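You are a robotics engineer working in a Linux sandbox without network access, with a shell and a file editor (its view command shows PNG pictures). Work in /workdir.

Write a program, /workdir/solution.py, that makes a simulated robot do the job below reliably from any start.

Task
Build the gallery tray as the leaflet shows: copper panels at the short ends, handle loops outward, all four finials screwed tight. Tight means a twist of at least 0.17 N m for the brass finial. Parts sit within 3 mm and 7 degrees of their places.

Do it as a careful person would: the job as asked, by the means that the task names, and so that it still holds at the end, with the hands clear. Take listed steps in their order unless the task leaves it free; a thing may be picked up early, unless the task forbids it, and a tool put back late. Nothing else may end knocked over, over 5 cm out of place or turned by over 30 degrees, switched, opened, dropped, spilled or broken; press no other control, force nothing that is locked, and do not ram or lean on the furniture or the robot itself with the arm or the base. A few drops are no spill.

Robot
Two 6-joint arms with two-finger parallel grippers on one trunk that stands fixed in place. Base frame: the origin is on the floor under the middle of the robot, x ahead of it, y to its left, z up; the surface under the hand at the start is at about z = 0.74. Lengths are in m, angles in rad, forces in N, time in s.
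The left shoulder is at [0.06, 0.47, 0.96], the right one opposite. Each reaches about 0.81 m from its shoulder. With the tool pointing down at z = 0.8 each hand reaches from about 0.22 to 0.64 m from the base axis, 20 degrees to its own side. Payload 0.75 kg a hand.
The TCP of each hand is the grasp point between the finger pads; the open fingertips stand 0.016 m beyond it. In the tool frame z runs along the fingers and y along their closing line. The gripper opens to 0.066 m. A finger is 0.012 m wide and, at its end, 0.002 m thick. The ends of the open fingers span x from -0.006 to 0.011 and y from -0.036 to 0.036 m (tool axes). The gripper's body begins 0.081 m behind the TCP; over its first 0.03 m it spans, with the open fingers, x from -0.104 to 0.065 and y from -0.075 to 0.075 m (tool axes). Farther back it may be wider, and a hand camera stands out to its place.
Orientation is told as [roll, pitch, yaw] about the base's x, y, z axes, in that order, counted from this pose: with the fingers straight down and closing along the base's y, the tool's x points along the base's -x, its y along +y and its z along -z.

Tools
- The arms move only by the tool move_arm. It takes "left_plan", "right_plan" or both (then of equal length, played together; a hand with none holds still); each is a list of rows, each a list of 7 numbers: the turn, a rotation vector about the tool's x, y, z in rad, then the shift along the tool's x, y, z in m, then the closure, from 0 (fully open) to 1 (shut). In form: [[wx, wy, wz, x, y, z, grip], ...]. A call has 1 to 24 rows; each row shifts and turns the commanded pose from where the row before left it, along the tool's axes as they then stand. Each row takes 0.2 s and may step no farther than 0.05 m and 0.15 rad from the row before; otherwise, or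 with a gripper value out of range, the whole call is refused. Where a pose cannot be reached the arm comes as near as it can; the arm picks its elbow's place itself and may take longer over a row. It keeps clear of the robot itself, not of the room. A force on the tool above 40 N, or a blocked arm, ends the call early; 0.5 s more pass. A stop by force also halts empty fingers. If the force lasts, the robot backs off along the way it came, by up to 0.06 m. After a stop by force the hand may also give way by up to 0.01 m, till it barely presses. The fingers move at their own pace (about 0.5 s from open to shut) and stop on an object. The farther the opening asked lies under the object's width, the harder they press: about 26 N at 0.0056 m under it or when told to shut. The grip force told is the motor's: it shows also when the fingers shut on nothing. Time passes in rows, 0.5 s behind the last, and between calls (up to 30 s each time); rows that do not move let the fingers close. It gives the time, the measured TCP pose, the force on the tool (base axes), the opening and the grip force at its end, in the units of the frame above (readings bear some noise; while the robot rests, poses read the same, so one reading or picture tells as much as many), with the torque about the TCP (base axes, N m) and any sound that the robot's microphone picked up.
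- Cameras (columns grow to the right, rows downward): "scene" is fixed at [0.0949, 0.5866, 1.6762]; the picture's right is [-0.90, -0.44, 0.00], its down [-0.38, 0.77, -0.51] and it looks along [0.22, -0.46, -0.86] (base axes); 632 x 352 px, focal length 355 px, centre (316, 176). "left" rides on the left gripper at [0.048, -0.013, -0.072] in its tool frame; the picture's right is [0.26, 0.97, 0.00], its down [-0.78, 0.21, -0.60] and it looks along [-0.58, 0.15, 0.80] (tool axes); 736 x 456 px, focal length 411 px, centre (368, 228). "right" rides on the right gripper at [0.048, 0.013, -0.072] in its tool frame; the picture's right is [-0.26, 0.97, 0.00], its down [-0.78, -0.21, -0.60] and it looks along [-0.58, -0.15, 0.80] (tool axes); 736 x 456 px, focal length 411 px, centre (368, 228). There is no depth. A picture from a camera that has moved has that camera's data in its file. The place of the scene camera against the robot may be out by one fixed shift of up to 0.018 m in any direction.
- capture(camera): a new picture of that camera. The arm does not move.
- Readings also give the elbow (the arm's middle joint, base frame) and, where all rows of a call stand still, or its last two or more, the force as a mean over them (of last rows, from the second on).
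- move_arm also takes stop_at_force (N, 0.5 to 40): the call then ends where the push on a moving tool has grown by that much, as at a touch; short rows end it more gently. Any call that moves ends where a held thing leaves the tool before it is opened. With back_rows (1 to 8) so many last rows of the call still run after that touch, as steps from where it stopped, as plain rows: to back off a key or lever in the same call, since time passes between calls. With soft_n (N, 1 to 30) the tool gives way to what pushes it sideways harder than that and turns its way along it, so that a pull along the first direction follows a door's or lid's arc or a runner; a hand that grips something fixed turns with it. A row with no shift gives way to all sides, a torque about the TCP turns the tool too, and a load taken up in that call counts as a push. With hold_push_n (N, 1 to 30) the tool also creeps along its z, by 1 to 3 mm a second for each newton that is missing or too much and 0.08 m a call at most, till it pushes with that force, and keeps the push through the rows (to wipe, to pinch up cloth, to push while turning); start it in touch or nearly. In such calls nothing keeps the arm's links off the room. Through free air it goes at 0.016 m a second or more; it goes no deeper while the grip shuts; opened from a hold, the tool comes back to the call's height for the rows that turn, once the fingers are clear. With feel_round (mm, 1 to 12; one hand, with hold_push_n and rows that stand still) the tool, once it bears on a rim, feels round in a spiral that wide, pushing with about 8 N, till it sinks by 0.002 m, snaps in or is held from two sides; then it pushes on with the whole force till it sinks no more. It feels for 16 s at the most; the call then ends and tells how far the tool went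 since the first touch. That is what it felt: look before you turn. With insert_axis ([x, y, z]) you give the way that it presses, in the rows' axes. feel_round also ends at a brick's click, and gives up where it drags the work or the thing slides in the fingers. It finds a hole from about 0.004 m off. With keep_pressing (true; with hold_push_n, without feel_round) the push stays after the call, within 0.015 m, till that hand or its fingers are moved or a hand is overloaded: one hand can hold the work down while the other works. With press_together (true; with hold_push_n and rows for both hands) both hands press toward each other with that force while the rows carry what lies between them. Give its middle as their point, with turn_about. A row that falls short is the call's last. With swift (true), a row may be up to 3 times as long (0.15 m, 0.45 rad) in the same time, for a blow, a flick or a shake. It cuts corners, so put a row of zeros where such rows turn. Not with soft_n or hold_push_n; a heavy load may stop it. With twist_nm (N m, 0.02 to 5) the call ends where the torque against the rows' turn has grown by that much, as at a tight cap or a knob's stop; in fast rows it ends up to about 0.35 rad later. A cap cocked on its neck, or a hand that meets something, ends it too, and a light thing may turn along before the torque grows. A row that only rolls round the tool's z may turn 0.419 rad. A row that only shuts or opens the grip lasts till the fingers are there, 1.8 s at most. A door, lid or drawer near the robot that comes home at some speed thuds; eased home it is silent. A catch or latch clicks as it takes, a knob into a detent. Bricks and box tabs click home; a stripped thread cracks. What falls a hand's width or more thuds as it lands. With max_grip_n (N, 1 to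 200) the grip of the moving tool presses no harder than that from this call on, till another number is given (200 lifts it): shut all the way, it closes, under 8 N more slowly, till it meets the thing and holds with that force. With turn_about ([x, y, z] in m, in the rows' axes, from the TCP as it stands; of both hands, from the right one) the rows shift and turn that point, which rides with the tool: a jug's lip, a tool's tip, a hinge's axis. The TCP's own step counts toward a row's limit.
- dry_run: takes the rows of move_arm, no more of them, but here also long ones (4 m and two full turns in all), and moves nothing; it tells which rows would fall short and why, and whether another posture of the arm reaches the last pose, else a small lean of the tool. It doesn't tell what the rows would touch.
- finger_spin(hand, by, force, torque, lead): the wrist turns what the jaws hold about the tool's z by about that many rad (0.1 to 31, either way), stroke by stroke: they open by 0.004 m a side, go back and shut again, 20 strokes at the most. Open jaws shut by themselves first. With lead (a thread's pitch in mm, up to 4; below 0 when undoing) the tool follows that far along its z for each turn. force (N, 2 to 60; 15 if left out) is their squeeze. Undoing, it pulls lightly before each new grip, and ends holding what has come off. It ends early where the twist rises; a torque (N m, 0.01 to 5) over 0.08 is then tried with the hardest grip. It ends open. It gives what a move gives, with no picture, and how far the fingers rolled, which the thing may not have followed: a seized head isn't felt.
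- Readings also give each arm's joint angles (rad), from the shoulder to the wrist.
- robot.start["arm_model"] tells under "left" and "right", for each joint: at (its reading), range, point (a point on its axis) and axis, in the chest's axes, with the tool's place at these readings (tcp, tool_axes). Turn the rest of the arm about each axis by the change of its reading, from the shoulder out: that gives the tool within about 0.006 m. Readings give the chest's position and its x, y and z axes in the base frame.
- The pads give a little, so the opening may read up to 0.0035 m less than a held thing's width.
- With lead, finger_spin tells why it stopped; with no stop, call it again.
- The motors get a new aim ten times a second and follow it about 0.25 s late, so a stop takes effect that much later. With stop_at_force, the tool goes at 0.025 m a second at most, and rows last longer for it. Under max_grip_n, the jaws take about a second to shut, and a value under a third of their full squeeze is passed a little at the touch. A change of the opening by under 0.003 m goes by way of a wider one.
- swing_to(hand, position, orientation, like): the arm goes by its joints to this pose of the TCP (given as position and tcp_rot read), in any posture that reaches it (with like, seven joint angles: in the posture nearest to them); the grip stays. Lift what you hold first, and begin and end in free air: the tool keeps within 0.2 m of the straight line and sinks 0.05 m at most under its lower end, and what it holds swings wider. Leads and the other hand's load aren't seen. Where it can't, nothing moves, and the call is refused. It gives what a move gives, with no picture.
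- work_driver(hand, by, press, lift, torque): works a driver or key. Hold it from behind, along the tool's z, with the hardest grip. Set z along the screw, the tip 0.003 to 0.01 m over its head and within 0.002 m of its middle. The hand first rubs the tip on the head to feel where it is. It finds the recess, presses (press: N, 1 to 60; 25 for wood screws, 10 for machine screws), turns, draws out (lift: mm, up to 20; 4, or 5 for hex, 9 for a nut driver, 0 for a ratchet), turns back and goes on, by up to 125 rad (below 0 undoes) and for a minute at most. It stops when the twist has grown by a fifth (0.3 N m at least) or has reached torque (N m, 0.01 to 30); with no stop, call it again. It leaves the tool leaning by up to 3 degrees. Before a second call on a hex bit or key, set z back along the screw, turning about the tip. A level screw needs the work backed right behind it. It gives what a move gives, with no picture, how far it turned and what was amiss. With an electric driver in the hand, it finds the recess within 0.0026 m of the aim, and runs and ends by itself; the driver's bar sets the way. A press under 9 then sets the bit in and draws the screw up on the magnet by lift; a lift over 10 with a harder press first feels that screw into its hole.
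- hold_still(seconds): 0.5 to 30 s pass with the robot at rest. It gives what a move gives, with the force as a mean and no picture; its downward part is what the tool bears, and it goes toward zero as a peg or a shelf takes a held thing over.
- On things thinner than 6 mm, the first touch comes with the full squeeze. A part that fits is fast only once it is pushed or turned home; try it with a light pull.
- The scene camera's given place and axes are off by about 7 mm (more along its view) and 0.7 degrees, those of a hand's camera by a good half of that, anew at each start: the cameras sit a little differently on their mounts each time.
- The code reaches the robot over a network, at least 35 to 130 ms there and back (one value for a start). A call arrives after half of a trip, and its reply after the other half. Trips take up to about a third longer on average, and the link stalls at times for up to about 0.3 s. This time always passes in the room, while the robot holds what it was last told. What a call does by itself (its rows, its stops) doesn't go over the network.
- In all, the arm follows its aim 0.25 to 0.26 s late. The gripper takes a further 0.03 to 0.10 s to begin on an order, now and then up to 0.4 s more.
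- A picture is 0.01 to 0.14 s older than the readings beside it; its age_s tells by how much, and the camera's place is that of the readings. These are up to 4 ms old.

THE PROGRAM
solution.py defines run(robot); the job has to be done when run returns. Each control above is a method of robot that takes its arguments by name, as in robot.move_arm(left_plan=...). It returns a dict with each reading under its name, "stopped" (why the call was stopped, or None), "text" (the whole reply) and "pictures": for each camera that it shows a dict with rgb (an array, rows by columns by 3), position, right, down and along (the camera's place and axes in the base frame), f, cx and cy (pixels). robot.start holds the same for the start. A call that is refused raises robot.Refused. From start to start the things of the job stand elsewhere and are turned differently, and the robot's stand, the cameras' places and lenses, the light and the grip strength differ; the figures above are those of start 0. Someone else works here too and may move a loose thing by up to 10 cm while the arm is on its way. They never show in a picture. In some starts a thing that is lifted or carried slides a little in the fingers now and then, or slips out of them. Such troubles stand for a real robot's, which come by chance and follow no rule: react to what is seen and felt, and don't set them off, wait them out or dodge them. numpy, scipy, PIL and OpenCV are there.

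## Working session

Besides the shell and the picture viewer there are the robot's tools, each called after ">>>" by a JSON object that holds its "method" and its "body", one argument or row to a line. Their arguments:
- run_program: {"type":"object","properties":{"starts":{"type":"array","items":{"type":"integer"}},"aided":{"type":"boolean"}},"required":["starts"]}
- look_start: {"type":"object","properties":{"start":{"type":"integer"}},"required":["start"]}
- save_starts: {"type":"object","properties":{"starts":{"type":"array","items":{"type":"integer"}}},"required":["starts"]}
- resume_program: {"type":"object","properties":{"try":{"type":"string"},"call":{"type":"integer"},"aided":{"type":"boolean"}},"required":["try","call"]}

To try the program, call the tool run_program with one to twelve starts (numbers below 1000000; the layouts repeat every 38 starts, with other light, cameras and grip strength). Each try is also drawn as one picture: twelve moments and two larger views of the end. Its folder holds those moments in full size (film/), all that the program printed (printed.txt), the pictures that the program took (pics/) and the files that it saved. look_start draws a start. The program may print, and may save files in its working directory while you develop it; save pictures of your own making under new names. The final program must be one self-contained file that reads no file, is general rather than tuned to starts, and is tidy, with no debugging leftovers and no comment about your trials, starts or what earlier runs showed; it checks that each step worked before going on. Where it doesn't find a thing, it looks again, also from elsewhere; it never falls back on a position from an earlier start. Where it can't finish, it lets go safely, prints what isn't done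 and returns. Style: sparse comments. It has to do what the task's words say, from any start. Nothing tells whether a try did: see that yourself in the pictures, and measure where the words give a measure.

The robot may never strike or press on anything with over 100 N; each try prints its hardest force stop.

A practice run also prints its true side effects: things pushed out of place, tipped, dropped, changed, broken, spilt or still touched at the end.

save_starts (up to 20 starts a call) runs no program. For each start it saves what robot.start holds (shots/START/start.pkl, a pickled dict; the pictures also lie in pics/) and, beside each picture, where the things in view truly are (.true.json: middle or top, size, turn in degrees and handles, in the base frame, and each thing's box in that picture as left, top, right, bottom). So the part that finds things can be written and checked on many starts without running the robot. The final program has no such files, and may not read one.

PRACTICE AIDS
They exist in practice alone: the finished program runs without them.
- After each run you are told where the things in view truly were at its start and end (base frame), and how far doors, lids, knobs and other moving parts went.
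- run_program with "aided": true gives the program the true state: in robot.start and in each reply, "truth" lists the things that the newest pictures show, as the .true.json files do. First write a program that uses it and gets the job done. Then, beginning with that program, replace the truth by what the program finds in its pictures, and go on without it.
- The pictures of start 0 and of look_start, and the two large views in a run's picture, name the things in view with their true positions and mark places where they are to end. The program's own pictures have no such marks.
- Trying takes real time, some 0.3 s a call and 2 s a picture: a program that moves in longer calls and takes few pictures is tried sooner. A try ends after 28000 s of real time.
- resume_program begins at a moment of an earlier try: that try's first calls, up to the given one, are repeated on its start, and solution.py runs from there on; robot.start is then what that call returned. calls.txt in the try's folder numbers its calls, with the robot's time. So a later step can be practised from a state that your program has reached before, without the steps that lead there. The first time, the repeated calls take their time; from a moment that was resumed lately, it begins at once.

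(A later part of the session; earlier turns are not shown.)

```bash
cd /workdir && cat src/10_geom.py src/20_arm.py src/25_shapes.py
```

```text
"""Builds the gallery tray with two arms, guided by the hand cameras.

Poses are 4x4 matrices in the base frame. A part's frame has its origin in the middle of its underside,
x along its length and z up. The tray's frame lies in the middle of its upper face.
"""
import itertools
import time
from collections import namedtuple
from contextlib import contextmanager, suppress
from copy import copy
from functools import cache, cached_property, lru_cache
from operator import itemgetter

import cv2
import numpy as np
from scipy.optimize import linear_sum_assignment
from scipy.spatial.transform import Rotation

cv2.setNumThreads(1)
PI = np.pi
DEG = PI / 180
inv = np.linalg.inv
norm = np.linalg.norm
first = itemgetter(0)


class Failed(Exception):
    """A step did not work."""


# ---------------------------------------------------------------- geometry

def rot_x(a):
    c, s = np.cos(a), np.sin(a)
    return np.array([[1, 0, 0], [0, c, -s], [0, s, c]])


def rot_y(a):
    c, s = np.cos(a), np.sin(a)
    return np.array([[c, 0, s], [0, 1, 0], [-s, 0, c]])


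def rot_z(a):
    c, s = np.cos(a), np.sin(a)
    return np.array([[c, -s, 0], [s, c, 0], [0, 0, 1]])


def rot(vector):
    return cv2.Rodrigues(np.array(vector, float))[0]


def rotvec(T):
    return Rotation.from_matrix(T[:3, :3]).as_rotvec()


def angle(A, B):
    return np.arccos(np.clip(((A[:3, :3] * B[:3, :3]).sum() - 1) / 2, -1, 1))


def pose(R=np.eye(3), p=(0, 0, 0)):
    T = np.eye(4)
    T[:3, :3], T[:3, 3] = R, p
    return T


def shift(x=0, y=0, z=0):
    return pose(p=(x, y, z))


def flat(x, y, z, yaw):
    return pose(rot_z(yaw), (x, y, z))


def twist(v):
    return pose(rot(v[:3]), v[3:])


def twists(rows):
    out = np.tile(np.eye(4), (len(rows), 1, 1))
    out[:, :3, :3], out[:, :3, 3] = Rotation.from_rotvec(rows[:, :3]).as_matrix(), rows[:, 3:]
    return out


def untwist(T):
    return np.r_[rotvec(T), T[:3, 3]]


def apply(T, points):
    return np.asarray(points, float) @ T[:3, :3].T + T[:3, 3]


def yaw_of(T):
    return np.arctan2(T[1, 0], T[0, 0])


def wrap(a, period=2 * PI):
    return (a + period / 2) % period - period / 2


def blend(A, B, u):
    return pose(A[:3, :3] @ rot(u * rotvec(inv(A) @ B)), A[:3, 3] + u * (B - A)[:3, 3])


def apart(A, B):
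    return norm((A - B)[:3, 3])


# ---------------------------------------------------------------- kinematics

DOWN = np.diag([-1.0, 1.0, -1.0])
UPPER_ARM = np.array([0.06, 0, 0.3])
FOREARM, HAND = 0.3, 0.1997
REACH = 0.594
Q_MIN = np.array([-2.0, -1.5, 0.3, -2.0, 0.3, -2.95])
Q_MAX = np.array([2.0, 1.2, 2.95, 2.0, 2.12, 2.95])


def tool(p, yaw=0, tilt=0, roll=0):
    """Fingers down at p, leaning by tilt towards the direction yaw, which the camera faces."""
    return pose(rot_z(yaw) @ rot_y(-tilt) @ rot_x(roll) @ DOWN, p)


def forward(shoulder, q):
    upper = rot_z(q[0]) @ rot_y(q[1])
    fore = upper @ rot_y(q[2])
    R = fore @ rot_z(q[3]) @ rot_y(q[4]) @ rot_z(q[5])
    return pose(R, shoulder + upper @ UPPER_ARM + fore[:, 2] * FOREARM + R[:, 2] * HAND)


def inverse(shoulder, T):
    w = T[:3, 3] - HAND * T[:3, 2] - shoulder
    a, b = norm(UPPER_ARM), FOREARM
    d = np.clip(norm(w), 0.05, a + b - 1e-6)
    waist, slope = np.arctan2(w[1], w[0]), np.arctan2(norm(w[:2]), w[2])
    upper = slope - np.arccos((a * a + d * d - b * b) / (2 * a * d)) - np.arctan2(UPPER_ARM[0], UPPER_ARM[2])
    fore = slope + np.arccos((b * b + d * d - a * a) / (2 * b * d))
    M = (rot_z(waist) @ rot_y(fore)).T @ T[:3, :3]
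    return np.array([waist, upper, fore - upper, np.arctan2(M[1, 2], M[0, 2]),
                     np.arccos(np.clip(M[2, 2], -1, 1)), np.arctan2(M[2, 1], -M[2, 0])])


def gravity(q):
    """Rough torque of the arm's own weight on each joint."""
    fore = rot_y(q[1] + q[2])
    rolled = fore @ rot_z(q[3])
    elbow = (rot_y(q[1]) @ UPPER_ARM)[0]
    hand = rolled @ rot_y(q[4]) @ rot_z(q[5]) @ [-0.01, 0, 0.09]
    wrist = 7.35 * np.array([-hand[1], hand[0], 0])
    at_elbow = wrist[1] + 3.53 * fore[0, 2]
    return np.array([0, at_elbow + 19.8 * elbow, at_elbow, wrist @ fore[:, 2], wrist @ rolled[:, 1], 0])


# ---------------------------------------------------------------- arms

SAG = np.array([0, -0.0025, -0.0025, -0.010, -0.006, 0])
FRICTION = np.array([0.0022, 0.0145, 0.0075, 0.0024, 0.003, 0.0024])
REVERSAL = np.array([0.0015, 0.003, 0.003, 0.0015, 0.0015, 0.0015])
OPEN = 0.066


class Arm:
    """One arm. Its methods take true poses and allow for calibration, sag and friction."""

    def __init__(self, robot, name):
        self.robot, self.name = robot, name
        self.side = 1 if name == "left" else -1
        start = robot.start
        self.shoulder = np.round(np.add(start["arm_model"][name]["point"][1], start["chest position"]), 3)
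        self.read(start)
        data = start["pictures"][name]
        self.mount = pose((inv(self.reading) @ camera_pose(data))[:3, :3], (0.04835, -0.0128 * self.side, -0.07235))
        self.camera_bias = data["position"] - (self.reading @ self.mount)[:3, 3]
        self.lens = data["f"], np.array([data["cx"], data["cy"]]) - 0.5, np.array(np.shape(data["rgb"])[1::-1])
        self.calibrate(np.zeros(18))
        self.aim = self.reading
        self.goal = self.q
        self.trend = np.zeros(6)
        self.trim = np.zeros(6)
        self.grip = 0.0
        self.part = self.grasp = self.hold = self.first_hold = None
        self.in_step = False
        self.setbacks = []

    def calibrate(self, errors):
        """Takes six joint offsets, the twist of the arm's foot and the twist of its camera."""
        self.offsets = errors[:6]
        self.foot = shift(*self.shoulder) @ twist(errors[6:12]) @ shift(*-self.shoulder)
        self.to_foot = inv(self.foot)
        self.eye = self.mount @ twist(errors[12:])

    def read(self, reply):
        n = self.name
        R = Rotation.from_euler("xyz", reply[n + "_tcp_rot"]).as_matrix() @ DOWN
        self.reading = pose(R, reply[n + "_position"])
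        self.q = inverse(self.shoulder, self.reading)
        self.gap = reply[n + "_finger_gap"]
        self.force = np.array(reply[n + "_ft_force"])
        self.twist = -np.dot(reply[n + "_torque"], R[:, 2])
        self.reply = reply

    def true_pose(self, q):
        return self.foot @ forward(self.shoulder, q + self.offsets)

    @property
    def tcp(self):
        return self.true_pose(self.q)

    def motors(self, T):
        return inverse(self.shoulder, self.to_foot @ T) - self.offsets

    def stretch(self, T):
        return norm((self.to_foot @ T)[:3] @ [0, 0, -HAND, 1] - self.shoulder)

    def reaches(self, T, spare=0.0):
        if not 0.13 < self.stretch(T) < REACH - spare:
            return False
        q = self.motors(T)
        return bool((q > Q_MIN).all() and (q < Q_MAX).all())

    def command(self, q):
        self.trend = np.clip(self.trend + (q - self.goal) / REVERSAL, -1, 1)
        self.goal = q
        ask = q + SAG * gravity(q) + FRICTION * self.trend + self.trim
        return forward(self.shoulder, np.clip(ask, Q_MIN - 0.07, Q_MAX + [0, 0.02, 0.07, 0.07, 0.07, 0.07]))

    def send(self, aims):
        rows = []
        for T in aims:
            n = int(max(apart(self.aim, T) / 0.0495, angle(self.aim, T) / 0.149)) + 1
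            for step in [blend(self.aim, T, (i + 1) / n) for i in range(n)]:
                rows.append([*untwist(inv(self.aim) @ step).tolist(), float(self.grip)])
                self.aim = step
        for i in range(0, len(rows), 24):
            self.read(self.robot.move_arm(**{self.name + "_plan": rows[i:i + 24]}))
            if self.reply["stopped"]:
                break
        if self.reply["stopped"] or apart(self.tcp, self.true_pose(self.goal)) > 0.03:
            self.lose_step()
            raise Failed(self.reply["stopped"] or f"the {self.name} arm fell short")
        if "out of reach" in self.reply["text"]:
            self.lose_step()

    def lose_step(self):
        self.aim, self.goal, self.in_step = self.reading, self.q, False
        self.trend, self.trim = np.zeros(6), -SAG * gravity(self.q)

    def get_in_step(self, T=None):
        """An absolute move in free air, after which the commanded pose is known again."""
        self.trim = self.trim / 2 * self.in_step
        aim = self.command(self.goal if T is None else self.motors(T))
        turn = Rotation.from_matrix(aim[:3, :3] @ DOWN).as_euler("xyz")
        try:
            self.read(self.robot.swing_to(hand=self.name, position=aim[:3, 3].tolist(), orientation=turn.tolist(),
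                                          like=self.reply[self.name + "_joint angles"]))
            self.aim, self.in_step = aim, True
        except self.robot.Refused:
            self.send([aim])

    def follow(self, poses):
        self.send([self.command(self.motors(T)) for T in poses])

    def line(self, T, step=0.02, start=None):
        A = self.true_pose(self.goal) if start is None else start
        n = int(max(apart(A, T) / step, angle(A, T) / 0.12)) + 1
        return [blend(A, T, (i + 1) / n) for i in range(n)]

    def move(self, T, step=0.02):
        self.follow(self.line(T, step))

    def arc(self, A, B):
        """Poses from A to B by way of the joints, never lower than the straight line."""
        a, b = self.motors(A), self.motors(B)
        path, last = [], A
        for u in np.linspace(0, 1, 241)[1:-1]:
            T = self.true_pose(a + u * (b - a))
            T[2, 3] = max(T[2, 3], A[2, 3] + u * (B[2, 3] - A[2, 3]))
            if apart(last, T) > 0.035 or angle(last, T) > 0.115:
                path.append(T)
                last = T
        return path + [B]

    def ease(self, T, step=0.01):
        """A short move in free air; what it misses by trims the moves that follow."""
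        poses, self.goal = self.line(T, step), self.q
        self.follow(poses)
        self.trim = np.clip(self.trim + 0.35 * (self.goal - self.q), -0.012, 0.012)
        log('    ease', (self.tcp - T)[:3, 3] * 1e3, (self.q - self.goal) * 1e3, self.trim * 1e3)

    def drag(self, step):
        """A slow move against friction; what the joints lag by is added to their aim."""
        trim, poses = self.trim, self.line(shift(*step) @ self.true_pose(self.goal), 0.003)
        for T in poses:
            self.follow([T])
            log('    drag', (self.tcp - T)[:3, 3] * 1e3, self.trim * 1e3, self.force)
            if norm(self.force) > 30:
                break
            self.trim = np.clip(self.trim + 0.6 * (self.goal - self.q), -0.08, 0.08)
        self.trim, self.goal = trim, self.q
        self.follow([self.tcp])

    def spread(self, gap):
        """Sets the opening for the next move."""
        self.grip = float(np.clip(1 - gap / OPEN, 0, 1))

    def fingers(self, gap):
        self.spread(gap)
        self.send([self.aim])

    def holds(self):
        return max(0.001, self.grasp.width - 0.0035) < self.gap < self.grasp.width + 0.002

    def check_grip(self):
        if not self.holds():
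            raise Failed(f"the {self.part.shape.name} is not in the fingers")

    def seize(self, part, grasp, T):
        """Shuts the fingers on the part at T; it lines up with the pads."""
        self.fingers(0)
        miss = untwist(inv(self.tcp) @ T @ grasp.pose)
        log('    gap', self.gap * 1e3, miss * 1e3)
        self.part, self.grasp = part, grasp
        self.hold = self.first_hold = twist(miss * [0, 1, 0, 1, 0, 1]) @ inv(grasp.pose)
        self.check_grip()

    def release(self):
        self.part = None
        with suppress(Failed):
            self.fingers(self.grasp.opening if self.holds() else self.gap + 0.005)

    @contextmanager
    def attempt(self, T):
        """Notes where a step fails, so that later plans shun that pose. A slip says nothing against it."""
        loaded = self.part
        try:
            yield
        except Failed:
            if not loaded or self.holds():
                self.setbacks.append(T)
            raise

    def roll(self, turn, step=0.41, **limits):
        """Sets the fingers, then turns the last joint alone; returns why it was stopped, if it was."""
        n = int(np.ceil(abs(turn) / step))
        rows = [[0, 0, float(turn) / n if i else 0, 0, 0, 0, self.grip] for i in range(n + 1)]
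        self.read(self.robot.move_arm(**{self.name + "_plan": rows}, **limits))
        self.aim, self.goal = self.aim @ flat(0, 0, 0, turn), self.goal + np.r_[0, 0, 0, 0, 0, turn]
        if self.reply["stopped"]:
            self.lose_step()
        return self.reply["stopped"]

    def look(self):
        time.sleep(0.35)  # lets the arm come to rest
        data = self.robot.capture(camera=self.name)["pictures"][self.name]
        self.reading = shift(*-self.camera_bias) @ camera_pose(data) @ inv(self.mount)
        self.q = inverse(self.shoulder, self.reading)
        return Picture(data, self)


# ---------------------------------------------------------------- shapes
# They are drawn in mm. An edge sample is a row of: point, direction, the normals of the two faces that meet
# there, a radius if it is the outline of a round rod, and 1 if it is a painted line.

MM = 0.001
TABLE = 0.74
FLOOR = 0.010
X, Y, Z = np.eye(3)
CUBE = np.array(list(itertools.product((-1, 1), repeat=3)))
SQUARE = CUBE[::2] * [1, 1, 0]


def samples(points, along, faces, radius=0, line=0):
    out = np.zeros((len(points), 14))
    out[:, :3], out[:, 3:6], out[:, 6:9], out[:, 9:12], out[:, 12:] = points * MM, along, *faces, (radius * MM, line)
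    return out


def segment(a, b, faces=(Z, Z), step=2.5, **kind):
    a, b = np.array(a, float), np.array(b, float)
    n = max(1, round(norm(b - a) / step))
    return samples(a + np.outer((np.arange(n) + 0.5) / n, b - a), (b - a) / norm(b - a), faces, **kind)


def ring(centre, r, faces=(0, 0), start=0, sweep=2 * PI, step=2.5, **kind):
    """A level circle; its faces are given by their normals' angles from the vertical."""
    n = max(4, round(sweep * r / step))
    a = start + sweep * (np.arange(n) + 0.5) / n
    out = np.c_[np.cos(a), np.sin(a), 0 * a]
    normals = [out * np.sin(f * DEG) + Z * np.cos(f * DEG) for f in faces]
    return samples(np.add(centre, r * out), np.cross(Z, out), normals, **kind)


def rod(a, b, radius):
    return np.vstack([segment(a, b, (9 * Z, -9 * Z), radius=s * radius) for s in (1, -1)])


def moved(T, edges):
    turned = (edges[:, 3:12].reshape(-1, 3) @ T[:3, :3].T).reshape(-1, 9)
    return np.c_[apply(T, edges[:, :3]), turned, edges[:, 12:]]


def around(count, *edges):
    return np.vstack([moved(flat(0, 0, 0, 2 * PI * k / count), np.vstack(edges)) for k in range(count)])


def upside_down(height):
    return pose(rot_x(PI), (0, 0, height * MM))


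def both_ways_up(height, *edges):
    return np.vstack([*edges, moved(upside_down(height), np.vstack(edges))])


def slab(a, b, low, high, step=2.5):
    top = around(2, segment((1 - a, b, high), (a - 1, b, high), (Z, Y), step),
                 segment((a, 1 - b, high), (a, b - 1, high), (Z, X), step / 2))
    upright = [segment((a, s * b, low + 1), (a, s * b, high - 1), (X, s * Y), step) for s in (1, -1)]
    return np.vstack([both_ways_up(low + high, top), around(2, *upright)])


def box(a, b, low, high, x=0, y=0):
    """A box is a pose and its half sizes."""
    return shift(x * MM, y * MM, (low + high) / 2 * MM), np.array([a, b, (high - low) / 2]) * MM


def grid(xs, ys, zs):
    return np.array(list(itertools.product(xs, ys, zs))) * MM


class Shape:
    """Edges to fit, points that show its colour, boxes that it fills, and the poses in which it looks the same."""

    def __init__(self, name, colour, edges, marks, boxes, turns=2, height=None):
        self.name, self.colour, self.edges, self.marks, self.boxes = name, colour, edges, marks, boxes
        self.sharp_edges = edges[edges[:, 12] == 0]
        self.alike = [flat(0, 0, 0, 2 * PI * k / turns) for k in range(turns)]
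        if height:
            self.alike += [S @ upside_down(height) for S in self.alike]
        self.corners = np.vstack([apply(T, CUBE * half) for T, half in boxes])
        self.middle = (self.corners.max(0) + self.corners.min(0)) / 2
        self.half = self.corners.max(0) - self.middle

    def solid(self, T):
        return [(T @ B, half) for B, half in self.boxes]

    def heights(self, T):
        z = apply(T, self.corners)[:, 2]
        return z.min(), z.max()

    def coloured(self, poses):
        """Which marks show the colour. Steel does so only on top; its sides mirror the table."""
        up = poses[..., 2, :3] @ np.trunc((self.marks - self.middle) / self.half * 1.01).T
        return (up > up.max(-1, keepdims=True) - 0.01) | (self.colour != "steel")

    def marks_at(self, T):
        return self.marks[self.coloured(T)]


def post_shape():
    end = [segment((4.4, -3.5, 40), (4.4, 3.5, 40), step=1.5), segment((5.4, -2, 40), (5.4, 2, 40), step=2)]
    sides = [segment((10, 10, 2), (10, 10, 38), (X, Y), 4)]
    for s in (1, -1):
        end += [segment((9.4, s * 3, 40), (9.4, s * 9, 40), (Z, X), 1.5),
                segment((6, s * 2.7, 40), (9, s * 2.7, 40), step=1.5)]
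        sides.append(segment((10, s * 2.1, 2), (10, s * 2.1, 38), (X, X), 5))
    edges = around(4, both_ways_up(40, *end), *sides)
    side = grid((-10, 10), (-6, 6), (4, 15, 25, 36))
    marks = np.vstack([grid((-7, -4.8, 4.8, 7), (-6.5, 6.5), (0, 40)), side, side[:, [1, 0, 2]]])
    return Shape("post", "steel", edges, marks, [box(10, 10, 0, 40)], 4, 40)


def panel_shape(metal):
    marks = np.vstack([grid(range(-52, 53, 13), [0], [36]), grid((-52, 52), [0], (4, 14, 25))])
    return Shape(metal + " panel", metal, slab(56, 1.5, 0, 39), marks, [box(56, 1.5, 0, 39)], 2, 39)


def rail_shape():
    holes = [ring((x, 0, z), r, step=2) for x in (-125, 0, 125) for r, z in ((4.5, 9), (3.5, 8))]
    return Shape("rail", "wood", np.vstack([slab(137, 11, 0, 8.4, 6), both_ways_up(9, *holes)]),
                 grid(np.linspace(-133, 133, 12), (-7, 7), [9]), [box(137, 11, 0, 9)], 2, 9)


def handle_shape():
    loop = [rod((s * 35, 15, 12.3), (s * 34.5, 30, 15.5), 2.9) for s in (1, -1)]
    loop.append(rod((-18, 46.8, 19.3), (18, 46.8, 19.3), 2.9))
    holes = [ring((x, 0, 13), 3.6, step=1.2) for x in (-62.5, 62.5)]
    marks = np.vstack([grid(np.linspace(-70, 70, 6), (-8, 8), [13]), grid((-35, 35), (19, 24, 29), [14.5]),
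                       grid(np.linspace(-18, 18, 6), [46.8], [19.3])])
    boxes = [box(74.5, 12, 9, 13), box(50, 10, 0, 9), box(33, 2.5, 17, 22, y=47)]
    boxes += [box(2.5, 16, 11, 20, x, 28) for x in (-35, 35)]
    return Shape("handle", "brass", np.vstack([slab(74.4, 11.8, 9.2, 13, 4), *loop, *holes]), marks, boxes, 1)


def finial_shape():
    knurl = around(16, segment((11.6, 0, 1), (11.6, 0, 11), (0.16 * X, 0.16 * X)))  # short normals: seen side on only
    onion = [segment((0, 0, z - 1), (0, 0, z + 1), (0.17 * n, -0.17 * n), 1, radius=s * r)
             for z, r in ((17, 8.8), (19, 7.6), (21, 5.8), (23, 3.6), (25, 1.9)) for n in (X, Y) for s in (1, -1)]
    edges = np.vstack([ring((0, 0, 0), 11.4, (90, 180), step=1.5), ring((0, 0, 11.3), 11.8, (0, 90), step=1.5),
                       ring((0, 0, 16.8), 7.6, step=1.5, radius=1.5), ring((0, 0, 28), 0.9, step=0.7),
                       rod((0, 0, 1), (0, 0, 11), 11.9), knurl, *onion])
    marks = np.vstack([ring((0, 0, z), r, step=8)[:, :3] for z, r in ((2, 9.5), (11, 9.5), (24, 0.5))])
    return Shape("finial", "brass", edges, marks, [box(10, 10, 0, 12), box(7, 7, 12, 20), box(2, 2, 20, 28)], 12)


def tray_shape():
    line = {"line": 1, "step": 3}
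    frame = around(2, segment((-108, 47, 0), (108, 47, 0), **line), segment((108, -47, 0), (108, 47, 0), **line))
    scales = [ring((53 + 8 * k, (j - (5 - k) / 2) * 13, 0), 6.4, start=-1.15, sweep=2.3, line=1, step=4)
              for k in range(6) for j in range(6 - k)]
    rim = around(2, segment((-127, 82.1, -0.2), (127, 82.1, -0.2)), segment((144.7, -64, -0.2), (144.7, 64, -0.2)),
                 *[ring((s * 126.7, 64.1, -0.2), 18, start=(1 - s) * PI / 4, sweep=PI / 2) for s in (1, -1)])
    studs, boxes = [], [box(147, 84.5, -10, 0)]
    for x, y in STUDS:
        top = 65 if x else 47.5
        stud = np.vstack([around(4, segment((3.2, 3.2, 1), (3.2, 3.2, 37), (X, Y))),
                          rod((0, 0, 40), (0, 0, top - 2), 2.7)])
        studs.append(moved(shift(x * MM, y * MM), stud))
        boxes.append(box(2.8, 2.8, 0, top, x, y))
    inlay = np.vstack([frame, around(2, *scales)] + [ring((0, 0, 0), r, **line) for r in (47, 20, 16.9)])
    shape = Shape("tray", None, np.vstack([inlay, rim, *studs]), None, boxes)
    shape.inlay, shape.border = inlay, np.vstack([frame, rim[::2]])
    return shape


STUDS = [(x, y) for x in (-125, 0, 125) for y in (-62.5, 62.5)]
TRAY, POST, RAIL, HANDLE, FINIAL = tray_shape(), post_shape(), rail_shape(), handle_shape(), finial_shape()
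PANELS = BRASS, COPPER = panel_shape("brass"), panel_shape("copper")

# Two convex pieces of a finger; y counts outward from its pad.
FINGER = [np.array(piece) * MM for piece in (
    [(8.5, 0, 16.5), (8.5, 2, 16.5), (-2, 0, 16.5), (-2, 2, 16.5), (15, 3, -27), (15, 20, -27), (-32, 5, -42),
     (-32, 24, -42), (5, 4, -55), (5, 26, -55), (-25, 4, -58)],
    [(x, y, z) for x, z, inner, outer in ((15, -27, 3, 20), (20.5, -35, 4.5, 24), (23.5, -43, 5, 27), (23, -51, 5.5, 27),
                                          (19, -57, 5.5, 27), (8, -75, 6, 27), (-10, -75, 6, 27))
     for y in (inner, outer)])]
```

```bash
cd /workdir && cat src/30_vision.py
```

```text
# ---------------------------------------------------------------- pictures

RANDOM = np.random.default_rng(0)


def camera_pose(data):
    U, _, V = np.linalg.svd(np.c_[data["right"], data["down"], data["along"]])
    return pose(U @ V, data["position"])


def in_boxes(points, boxes):
    """The points in the frame of each box, and the boxes' half sizes."""
    poses, halves = (np.array(column) for column in zip(*boxes))
    return (points - poses[:, None, :3, 3]) @ poses[:, :3, :3], halves[:, None]


class View:
    """What an arm's camera has before it at the joint readings q."""

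    def __init__(self, arm, q):
        self.arm, self.q, self.gap = arm, q, arm.gap
        self.f, self.centre, self.size = arm.lens
        self.place()

    def place(self):
        self.tcp = self.arm.true_pose(self.q)
        self.camera = self.tcp @ self.arm.eye
        self.to_camera = inv(self.camera)

    def project(self, P):
        return P[..., :2] / np.maximum(P[..., 2:], 0.005) * self.f + self.centre

    def pixels(self, points):
        return self.project(apply(self.to_camera, points))

    def at(self, image, uv):
        u, v = (np.clip(uv[..., i] + 0.5, 0, self.size[i] - 1).astype(int) for i in (0, 1))
        return image[v, u]

    def rays(self, uv):
        return np.c_[(uv - self.centre) / self.f, np.ones(len(uv))] @ self.camera[:3, :3].T

    @cached_property
    def clear(self):
        """Where the fingers leave the view free."""
        mask = np.pad(np.ones(self.size[::-1] - 2, np.uint8), 1)
        for side, piece in itertools.product((1, -1), FINGER):
            uv = self.pixels(apply(self.tcp, (piece + Y * self.gap / 2) * [1, side, 1]))
            cv2.fillConvexPoly(mask, cv2.convexHull(uv.astype(np.int32)), 0)
        return cv2.erode(mask, np.ones((7, 7), np.uint8)) > 0

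    def shows(self, points):
        return self.at(self.clear, self.pixels(points))

    def covered(self, boxes):
        mask = np.zeros(self.size[::-1], np.uint8)
        for T, half in boxes:
            cv2.fillConvexPoly(mask, cv2.convexHull(self.pixels(apply(T, CUBE * half)).astype(np.int32)), 1)
        return cv2.dilate(mask, np.ones((5, 5), np.uint8)) > 0

    def hidden(self, points, boxes):
        if not boxes:
            return np.zeros(len(points), bool)
        local, half = in_boxes(np.vstack([points, self.camera[:3, 3]]), boxes)
        ray = local[:, -1:] - local[:, :-1] + 1e-9
        ray /= norm(ray, axis=2, keepdims=True)
        middle, span = -local[:, :-1] / ray, (half - 0.0003) / np.abs(ray)
        enter, leave = (middle - span).max(2), (middle + span).min(2)
        return ((enter > 0) & (enter < leave)).any(0)


class Picture(View):
    def __init__(self, data, arm):
        super().__init__(arm, arm.q)
        self.rgb = np.asarray(data["rgb"])

    @property
    @lru_cache(3)
    def soft(self):
        return cv2.GaussianBlur(self.rgb.astype(np.float32), (0, 0), 0.7)

    @property
    @lru_cache(4)
    def colours(self):
        light = np.log(self.soft + 6)
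        red, blue = (light[..., i] - light[..., 1] for i in (0, 2))
        grey = (np.abs(red) < 0.13) & (np.abs(blue + 0.06) < 0.19)
        glare = self.soft[..., :2].min(2) > 235
        copper = (blue < -0.25) & (red + 0.3 * blue > 0.12)
        return {"steel": grey & (self.soft[..., 1] > 45),
                "paper": grey & (self.soft[..., 1] > 120),
                "wood": (red > 0.06) & (red + 1.2 * blue > 0) & (blue > -0.3),
                "brass": (blue < -0.4) & (red > -0.2) & ~copper | glare,
                "copper": copper | glare,
                "glare": glare,
                "white": cv2.erode(self.rgb.min(2), np.ones((5, 5), np.uint8)) > 150}

    def patches(self, colour):
        """Where a colour shows, less the wide grey areas and the tray's inlay, which pass for steel."""
        mask = self.colours[colour]
        if colour != "steel":
            return cv2.morphologyEx(mask.astype(np.uint8), cv2.MORPH_CLOSE, np.ones((5, 5))) > 0
        light = self.soft[..., 1]
        solid = cv2.morphologyEx(light, cv2.MORPH_OPEN, np.ones((6, 6)))
        grey = cv2.dilate((mask | (light < 50)).astype(np.uint8), np.ones((5, 5)))
        return mask & (solid > np.maximum(0.6 * light, 1.3 * cv2.morphologyEx(light * grey, cv2.MORPH_OPEN, np.ones((61, 61)))))

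    @property
    @lru_cache(3)
    def thin_edges(self):
        """Strength and doubled direction of each colour step, as a complex number."""
        gx, gy = (cv2.Sobel(self.soft, -1, i, 1 - i) for i in (1, 0))
        doubled = ((gx + 1j * gy) ** 2).sum(2)
        thin = cv2.Canny(gx.astype(np.int16), gy.astype(np.int16), 14, 24, L2gradient=True) > 0
        return (doubled / (np.abs(doubled) + 50 ** 2) * (thin & self.clear)).astype(np.complex64)

    @lru_cache(4)
    def field(self, blur):
        both = cv2.GaussianBlur(np.dstack([self.thin_edges.real, self.thin_edges.imag]), (0, 0), blur) * blur * 2.5
        return both / np.maximum(1, np.hypot(both[..., :1], both[..., 1:])) ** 0.7

    def from_above(self, image, frame, half, cell):
        """The image laid on the frame's xy plane; rows run along y and columns along x."""
        K = np.array([[self.f, 0, self.centre[0]], [0, self.f, self.centre[1]], [0, 0, 1]])
        cells = np.array([[cell, 0, -half[0]], [0, cell, -half[1]], [0, 0, 1]])
        H = K @ (self.to_camera @ frame)[:3, [0, 1, 3]] @ cells
        w, h = (int(round(2 * v / cell)) + 1 for v in half)
        out = cv2.warpPerspective(image, H, (w, h), flags=cv2.INTER_LINEAR | cv2.WARP_INVERSE_MAP)
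        out[H[2, 0] * np.arange(w) + H[2, 1] * np.arange(h)[:, None] + H[2, 2] < 0.02] = 0
        return out


# ---------------------------------------------------------------- fitting shapes to pictures

def facing(pic, T, edges, boxes=()):
    """The edge samples that the camera could see on a shape at T, with rods moved out to their outlines."""
    view = apply(inv(T), pic.camera[:3, 3]) - edges[:, :3]
    aside = np.cross(edges[:, 3:6], view)
    edges = np.c_[edges[:, :3] + aside / norm(aside, axis=1)[:, None] * edges[:, 12:13], edges[:, 3:]]
    edges = edges[np.maximum(*[(edges[:, i:i + 3] * view).sum(1) for i in (6, 9)]) > 0.12 * norm(view, axis=1)]
    return edges[~pic.hidden(apply(T, edges[:, :3]), boxes)]


def nearest_edge(pic, uv, normal, radius, lines):
    """Signed pixels from each sample to the nearest bright line or colour step across it."""
    offsets = np.arange(-radius - 3, radius + 4)
    across = uv[:, None] + normal[:, None] * offsets[:, None]
    along = (normal[:, ::-1] * [1, -1])[:, None]
    P = sum(cv2.remap(pic.soft, (across + k * along).astype(np.float32), None, cv2.INTER_LINEAR,
                      borderMode=cv2.BORDER_REPLICATE) for k in (-1, 0, 1)) / 3
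    grey, lines = P.min(2), lines[:, None] > 0
    s = np.where(lines, grey[:, 2:-2] - (grey[:, :-4] + grey[:, 4:]) / 2, norm(P[:, 3:-1] - P[:, 1:-3], axis=2))
    strong = np.where(lines, grey[:, 3:-3] - np.maximum(grey[:, :-6], grey[:, 6:]) > 12,
                      s[:, 1:-1] > np.maximum(9, 0.25 * s.max(1, keepdims=True)))
    peak = strong & (s[:, 1:-1] >= s[:, :-2]) & (s[:, 1:-1] > s[:, 2:])
    d = offsets[3:-3] + (s[:, 2:] - s[:, :-2]) / 2 / np.maximum(2 * s[:, 1:-1] - s[:, 2:] - s[:, :-2], 1e-6)
    d = np.where(peak, d, 1e3)
    return d[np.arange(len(d)), np.abs(d).argmin(1)]


def edge_misses(pic, T, edges, radius, frame):
    """Pixel misses of the samples in view, and their rates under a twist of the shape about the frame."""
    C, F = pic.to_camera @ T, pic.to_camera @ frame
    edges = edges[pic.shows(apply(T, edges[:, :3]))]
    if not len(edges):
        return np.zeros(0), np.zeros((0, 6))
    P = apply(C, edges[:, :3])
    uv = pic.project(P)
    along = pic.project(P + 1e-4 * edges[:, 3:6] @ C[:3, :3].T) - uv
    normal = along[:, ::-1] * [1, -1] / (norm(along, axis=1)[:, None] + 1e-12)
    rate = np.c_[normal, -(normal * P[:, :2]).sum(1) / P[:, 2]] * pic.f / P[:, 2:] @ F[:3, :3]
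    d = nearest_edge(pic, uv, normal, int(np.ceil(radius)), edges[:, 13])
    return d, np.c_[np.cross(apply(inv(F), P), rate), rate]


class Fit:
    """Least squares fit of each picture's edges from the pose T on; the spread bounds the twist about the frame."""

    def __init__(self, edges, T, frame, spread, radii=(3, 2, 1.5, 1.5), x=np.zeros(6)):
        rest = inv(frame) @ T
        for radius in radii:
            now = frame @ twist(x)
            d, J = map(np.concatenate, zip(*[edge_misses(pic, now @ rest, edges[pic], radius, now) for pic in edges]))
            w = np.clip(1 - (d / radius) ** 2, 0, 1) ** 2
            self.information = J.T @ (J * w[:, None]) + np.diag(1 / spread ** 2)
            x = untwist(twist(x) @ twist(np.linalg.solve(self.information, J.T @ (w * d) - x / spread ** 2)))
        self.x, self.pose = x, frame @ twist(x) @ rest
        self.doubt = np.sqrt(np.diag(inv(self.information)))
        self.count = int((np.abs(d) < 0.8).sum())
        self.match = self.count / (len(d) + 3)
        self.surplus = self.count - len(d) / 3
        self.seen = len(d) / max(1, sum(map(len, edges.values())))


def edge_scores(pic, poses, edges, blur):
    """How well the picture's edges bear out each of many poses."""
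    C = (pic.to_camera @ poses).astype(np.float32)
    edges = edges.astype(np.float32)
    turn = C[:, :3, :3].transpose(0, 2, 1)
    P, along = edges[:, :3] @ turn + C[:, None, :3, 3], edges[:, 3:6] @ turn
    eye = -(C[:, None, :3, 3] @ C[:, :3, :3])[:, 0]
    front = np.maximum(*[eye @ n.T - (n * edges[:, :3]).sum(1) for n in (edges[:, 6:9], edges[:, 9:12])])
    front = front > 0.11 * norm(eye, axis=1)[:, None]
    du, dv = (along[..., i] * P[..., 2] - P[..., i] * along[..., 2] for i in (0, 1))
    uv = pic.project(P)
    found = pic.at(pic.field(blur), uv)
    agree = (found[..., 0] * (dv * dv - du * du) - 2 * found[..., 1] * du * dv) / (du * du + dv * dv + 1e-12)
    return (np.where(pic.at(pic.clear, uv), agree, 0.25) * front).sum(1) / (front.sum(1) + 1)


def mark_pixels(pic, poses, marks):
    C = (pic.to_camera @ poses).astype(np.float32)
    return pic.project(marks.astype(np.float32) @ C[:, :3, :3].transpose(0, 2, 1) + C[:, None, :3, 3])


def colour_scores(pic, poses, shape, marks):
    """The share of the marks in view that show the shape's colour, for each of many poses."""
    uv = mark_pixels(pic, poses, marks)
    clear = pic.at(pic.clear, uv)
    return (pic.at(pic.colours[shape.colour], uv) & clear).sum(1) / (clear.sum(1) + 0.7)


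def search(pic, T, edges, frame, spread, blurs=(3, 3, 1.5, 1.5), count=300):
    """The twist about the frame that lays the edges best, by a narrowing random search."""
    edges, best = edges[RANDOM.permutation(len(edges))[:160]], np.zeros((1, 6))
    for i, blur in enumerate(blurs):
        x = np.vstack([best, best[np.arange(count) % len(best)] + RANDOM.normal(size=(count, 6)) * spread * 0.42 ** i])
        scores = edge_scores(pic, frame @ twists(x) @ (inv(frame) @ T), edges, blur) - 0.004 * ((x / spread) ** 2).sum(1)
        best = x[np.argsort(-scores)[:5]]
    return best[0]


def refit(pic, T, edges, frame, spread):
    """A fit from T itself, unless a search round it finds a clearly better one."""
    edges = edges[pic.shows(apply(T, edges[:, :3]))]
    near = Fit({pic: edges}, T, frame, spread)
    if len(edges) < 15:
        return near
    far = Fit({pic: edges}, T, frame, spread, x=search(pic, T, edges, frame, spread))
    return far if far.count > 1.08 * near.count + 2 else near


def level_frame(shape, T):
    """An upright frame in the middle of a part, with x along its length."""
    axis = T[:3, np.argmax(shape.half * norm(T[:2, :3], axis=0))]
    return flat(*apply(T, shape.middle), np.arctan2(axis[1], axis[0]))


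def locate(pic, shape, T, boxes, play=0.004, lengthwise=1):
    """Fits a resting part near T; None where the picture shows too little of it."""
    frame, boxes = level_frame(shape, T), list(boxes)
    turn = 1e-5 if shape is FINIAL and T[2, 2] > 0.9 else min(0.4, play / shape.half.max())
    spread = np.array([1e-5, 1e-5, turn, play * lengthwise, play, 1e-6])
    edges = facing(pic, T, shape.edges, boxes + shape.solid(T))
    if len(edges) < 15:
        return None
    starts = T, frame @ twist(search(pic, T, edges, frame, spread)) @ inv(frame) @ T
    spread[5] = 0.0005
    near, far = (Fit({pic: facing(pic, S, shape.edges, boxes + shape.solid(S))}, S, level_frame(shape, S), spread)
                 for S in starts)
    fit = far if far.count > 1.04 * near.count + 2 else near
    marks = shape.marks_at(T)
    marks = marks[~pic.hidden(apply(fit.pose, marks), boxes)]
    fit.colour = colour_scores(pic, fit.pose[None], shape, marks)[0]
    return fit if fit.count > 20 else None


def blobs(pic, shape, mask, level):
    """The pixels of the mask, each with a weight that is 0 where its patch is too small or large for the shape."""
    mask = cv2.morphologyEx((mask & pic.clear).astype(np.uint8), cv2.MORPH_OPEN, np.ones((2, 2)))
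    _, labels, stats, _ = cv2.connectedComponentsWithStats(mask)
    v, u = np.nonzero(mask)
    area, rays = stats[labels[v, u], 4], pic.rays(np.c_[u, v])
    depth = (level - pic.camera[2, 3]) / np.minimum(rays[:, 2], -1e-3)
    return rays, (area > 12) * (area * (depth / pic.f) ** 2 < 8 * shape.half.max() ** 2) * (depth < 0.5) / np.sqrt(area)


def colour_guesses(pic, shape, mask, poses):
    """Spins the poses at random and slides each till one of its marks is on a pixel of the mask."""
    rays, weight = blobs(pic, shape, mask, poses[:, 2, 3].mean())
    if not weight.any():
        return poses[:0]
    rays = rays[RANDOM.choice(len(rays), len(poses), p=weight / weight.sum())]
    poses = twists(RANDOM.uniform(0, 2 * PI, (len(poses), 1)) * np.eye(6)[2]) @ poses
    chances = shape.coloured(poses) * RANDOM.random((len(poses), len(shape.marks)))
    marks = (poses[:, :3, :3] @ shape.marks[chances.argmax(1), :, None])[..., 0] + poses[:, :3, 3]
    poses[:, :3, 3] += pic.camera[:3, 3] + rays * (marks[:, 2:] - pic.camera[2, 3]) / rays[:, 2:] - marks
    return poses


def detect(pic, shape, mask, rest, boxes, allowed):
    """All parts of a shape that rest, as in the pose rest, where allowed(middles) lets them."""
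    poses = np.tile(rest, (4000 if shape.half.max() < 0.03 else 30000, 1, 1))
    poses = colour_guesses(pic, shape, mask, poses)
    poses = poses[allowed(poses[:, :3] @ np.r_[shape.middle, 1])]
    scores = colour_scores(pic, poses, shape, shape.marks_at(rest))
    order = np.argsort(-scores)[:min(1500, (scores > 0.6).sum())]
    scores = scores[order] + edge_scores(pic, poses[order], RANDOM.permutation(shape.sharp_edges)[:120], 3)
    poses, found = poses[order][np.argsort(-scores)][:(scores > 0.9).sum()], []
    for _ in range(12):
        if not len(poses):
            break
        fit = locate(pic, shape, poses[0], boxes, 0.003, 1 + shape.half.max() / 0.04)
        middles = poses[:, :3] @ np.r_[shape.middle, 1]
        keep = norm(middles - middles[0], axis=1) > 0.008
        if fit and fit.match > 0.5 and fit.colour > 0.6 and not any(overlap(shape, fit.pose, other.pose) for other in found):
            found.append(fit)
            keep &= (np.abs(apply(inv(fit.pose), middles) - shape.middle) > 1.5 * shape.half + 0.008).any(1)
        poses = poses[keep]
    return found


def overlap(shape, A, B):
    return (np.abs(apply(inv(A) @ B, shape.middle) - shape.middle) < 1.2 * shape.half + 0.008).all()


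def find_tumbled(shape, rests, leaning, hints, boxes):
    """The best fit to several pictures of a part that lies as in one of the rests, or leans from there; or None.

    The hints tell for each picture where it shows the part's colour.
    """
    edges, centre = RANDOM.permutation(shape.sharp_edges)[:120], shift(*shape.middle)
    levers = np.hypot(np.roll(shape.half, 1), np.roll(shape.half, 2))
    spread = np.r_[np.minimum(1 / levers, 45), np.maximum(shape.half / 0.03, 1)] * MM
    poses = RANDOM.choice(rests, 10000)
    if leaning:
        poses = twists(RANDOM.normal(size=(len(poses), 6)) * 0.45) @ poses
        lowest = (poses[:, 2:3, :3] @ shape.corners.T).min(2)
        poses[:, :3, 3] = Z * (TABLE + RANDOM.exponential(0.02, lowest.shape) - lowest)
    else:
        spread *= np.maximum(0.01, np.r_[rests[0][2, :3] ** 2, 1 - rests[0][2, :3] ** 2])

    def colour(poses, blur):
        shown = shape.coloured(poses)
        found = sum(pic.at(cv2.GaussianBlur(hint, (0, 0), blur), mark_pixels(pic, poses, shape.marks))
                    for pic, hint in hints.items())
        return (found * shown).sum(1) / shown.sum(1) / len(hints)

    def score(poses, blur):
        return colour(poses, blur / 2) + sum(edge_scores(pic, poses, edges, blur) for pic in hints) / len(hints)

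    poses = np.concatenate([colour_guesses(pic, shape, hint > 0.9, poses) for pic, hint in hints.items()])
    if not len(poses):
        return None
    poses = poses[np.argsort(0.2 * RANDOM.random(len(poses)) - colour(poses, 1.5))[:4000]]
    scores = score(poses, 3)
    for keep, step in (120, 4), (80, 3), (60, 3), (40, 2), (30, 2), (20, 1.5), (12, 1), (12, 0.6):
        steps = RANDOM.normal(size=(2000 // keep, 6)) * spread * np.linspace(0, step, 2000 // keep)[:, None]
        tries = poses[np.argsort(-scores)[:keep], None] @ (centre @ twists(steps) @ inv(centre))
        scores = score(tries.reshape(-1, 4, 4), 3 if keep > 40 else 1.5).reshape(keep, -1)
        poses, scores = tries[np.arange(keep), scores.argmax(1)], scores.max(1)
    fits = [Fit({pic: facing(pic, T, shape.edges, boxes + shape.solid(T)) for pic in hints}, T, T @ centre, 3 * spread)
            for T in poses if shape.heights(T)[0] > TABLE - 0.005]
    for fit in fits:
        fit.worth = fit.surplus * colour(fit.pose[None], 0.7)[0] * (1 if leaning else 1.15)
        if shape in PANELS:
            fit.worth *= np.clip((max(match_flowers(pic, fit.pose, 0)[0] for pic in hints) - 0.11) / 0.15, 0, 2)
    return max(fits, key=lambda fit: fit.worth, default=None)


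def without_mean(image, weight):
    blurred, share = (cv2.GaussianBlur(v, (0, 0), 12) for v in (image * weight, weight))
    return (image - blurred / (share + 1e-3)) * weight


@cache
def flower_pattern():
    """The openings in a panel's face, in cells of 0.4 mm."""
    x, z = np.meshgrid(np.arange(-165, 166) * 0.4, np.arange(-70, 71) * 0.4)
    w = x % 25 - 12.5 + 1j * z
    w = np.abs(w) * np.exp(1j * (np.angle(w) % (PI / 4) - PI / 8))
    petals = ((np.hypot((w.real - 7.9) / 3.9, w.imag / 2.1) < 1) & (np.abs(x) < 50)).astype(np.float32)
    return without_mean(cv2.GaussianBlur(petals, (0, 0), 1), np.ones_like(petals))


def match_flowers(pic, T, turn):
    """Slides and turns a panel in its own plane till its flowers match: the score, the pose, and a point in view."""
    side = np.sign(apply(inv(T), pic.camera[:3, 3])[1])
    face, half, cell = T @ pose(rot_x(-PI / 2), (0, 0.0015 * side, 0.0195)), np.array([0.066, 0.028]), 0.0004
    light = pic.from_above(np.log(pic.soft + 15), face, half, cell)
    clear = cv2.erode(pic.from_above(pic.clear.astype(np.float32), face, half, cell), np.ones((5, 5))) > 0.99
    if clear[35:105].sum() < 500:
        return 0, T, T[:3, 3]
    change = norm(light - np.median(light[35:105][clear[35:105]], 0), axis=2)
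    seen = without_mean(change / (change + 0.25), clear.astype(np.float32))
    pivot, pattern, found = np.array([np.median(np.nonzero(clear)[1]), 70]), flower_pattern(), []
    about = face @ shift(*pivot * cell - half)
    for a in np.arange(-turn, turn + 0.001, 0.015):
        turned = cv2.warpAffine(pattern, cv2.getRotationMatrix2D(pivot, -a / DEG, 1), pattern.shape[::-1])
        _, score, _, where = cv2.minMaxLoc(cv2.matchTemplate(np.pad(seen, 28), turned, cv2.TM_CCORR))
        found.append((score * (1 - 0.5 * min(abs(a), 0.05)), flat(*np.subtract(where, 28) * cell, 0, a)))
    score, step = max(found, key=lambda f: f[0])
    return score / norm(seen) / norm(pattern * clear), about @ step @ inv(about) @ T, about[:3, 3]
```

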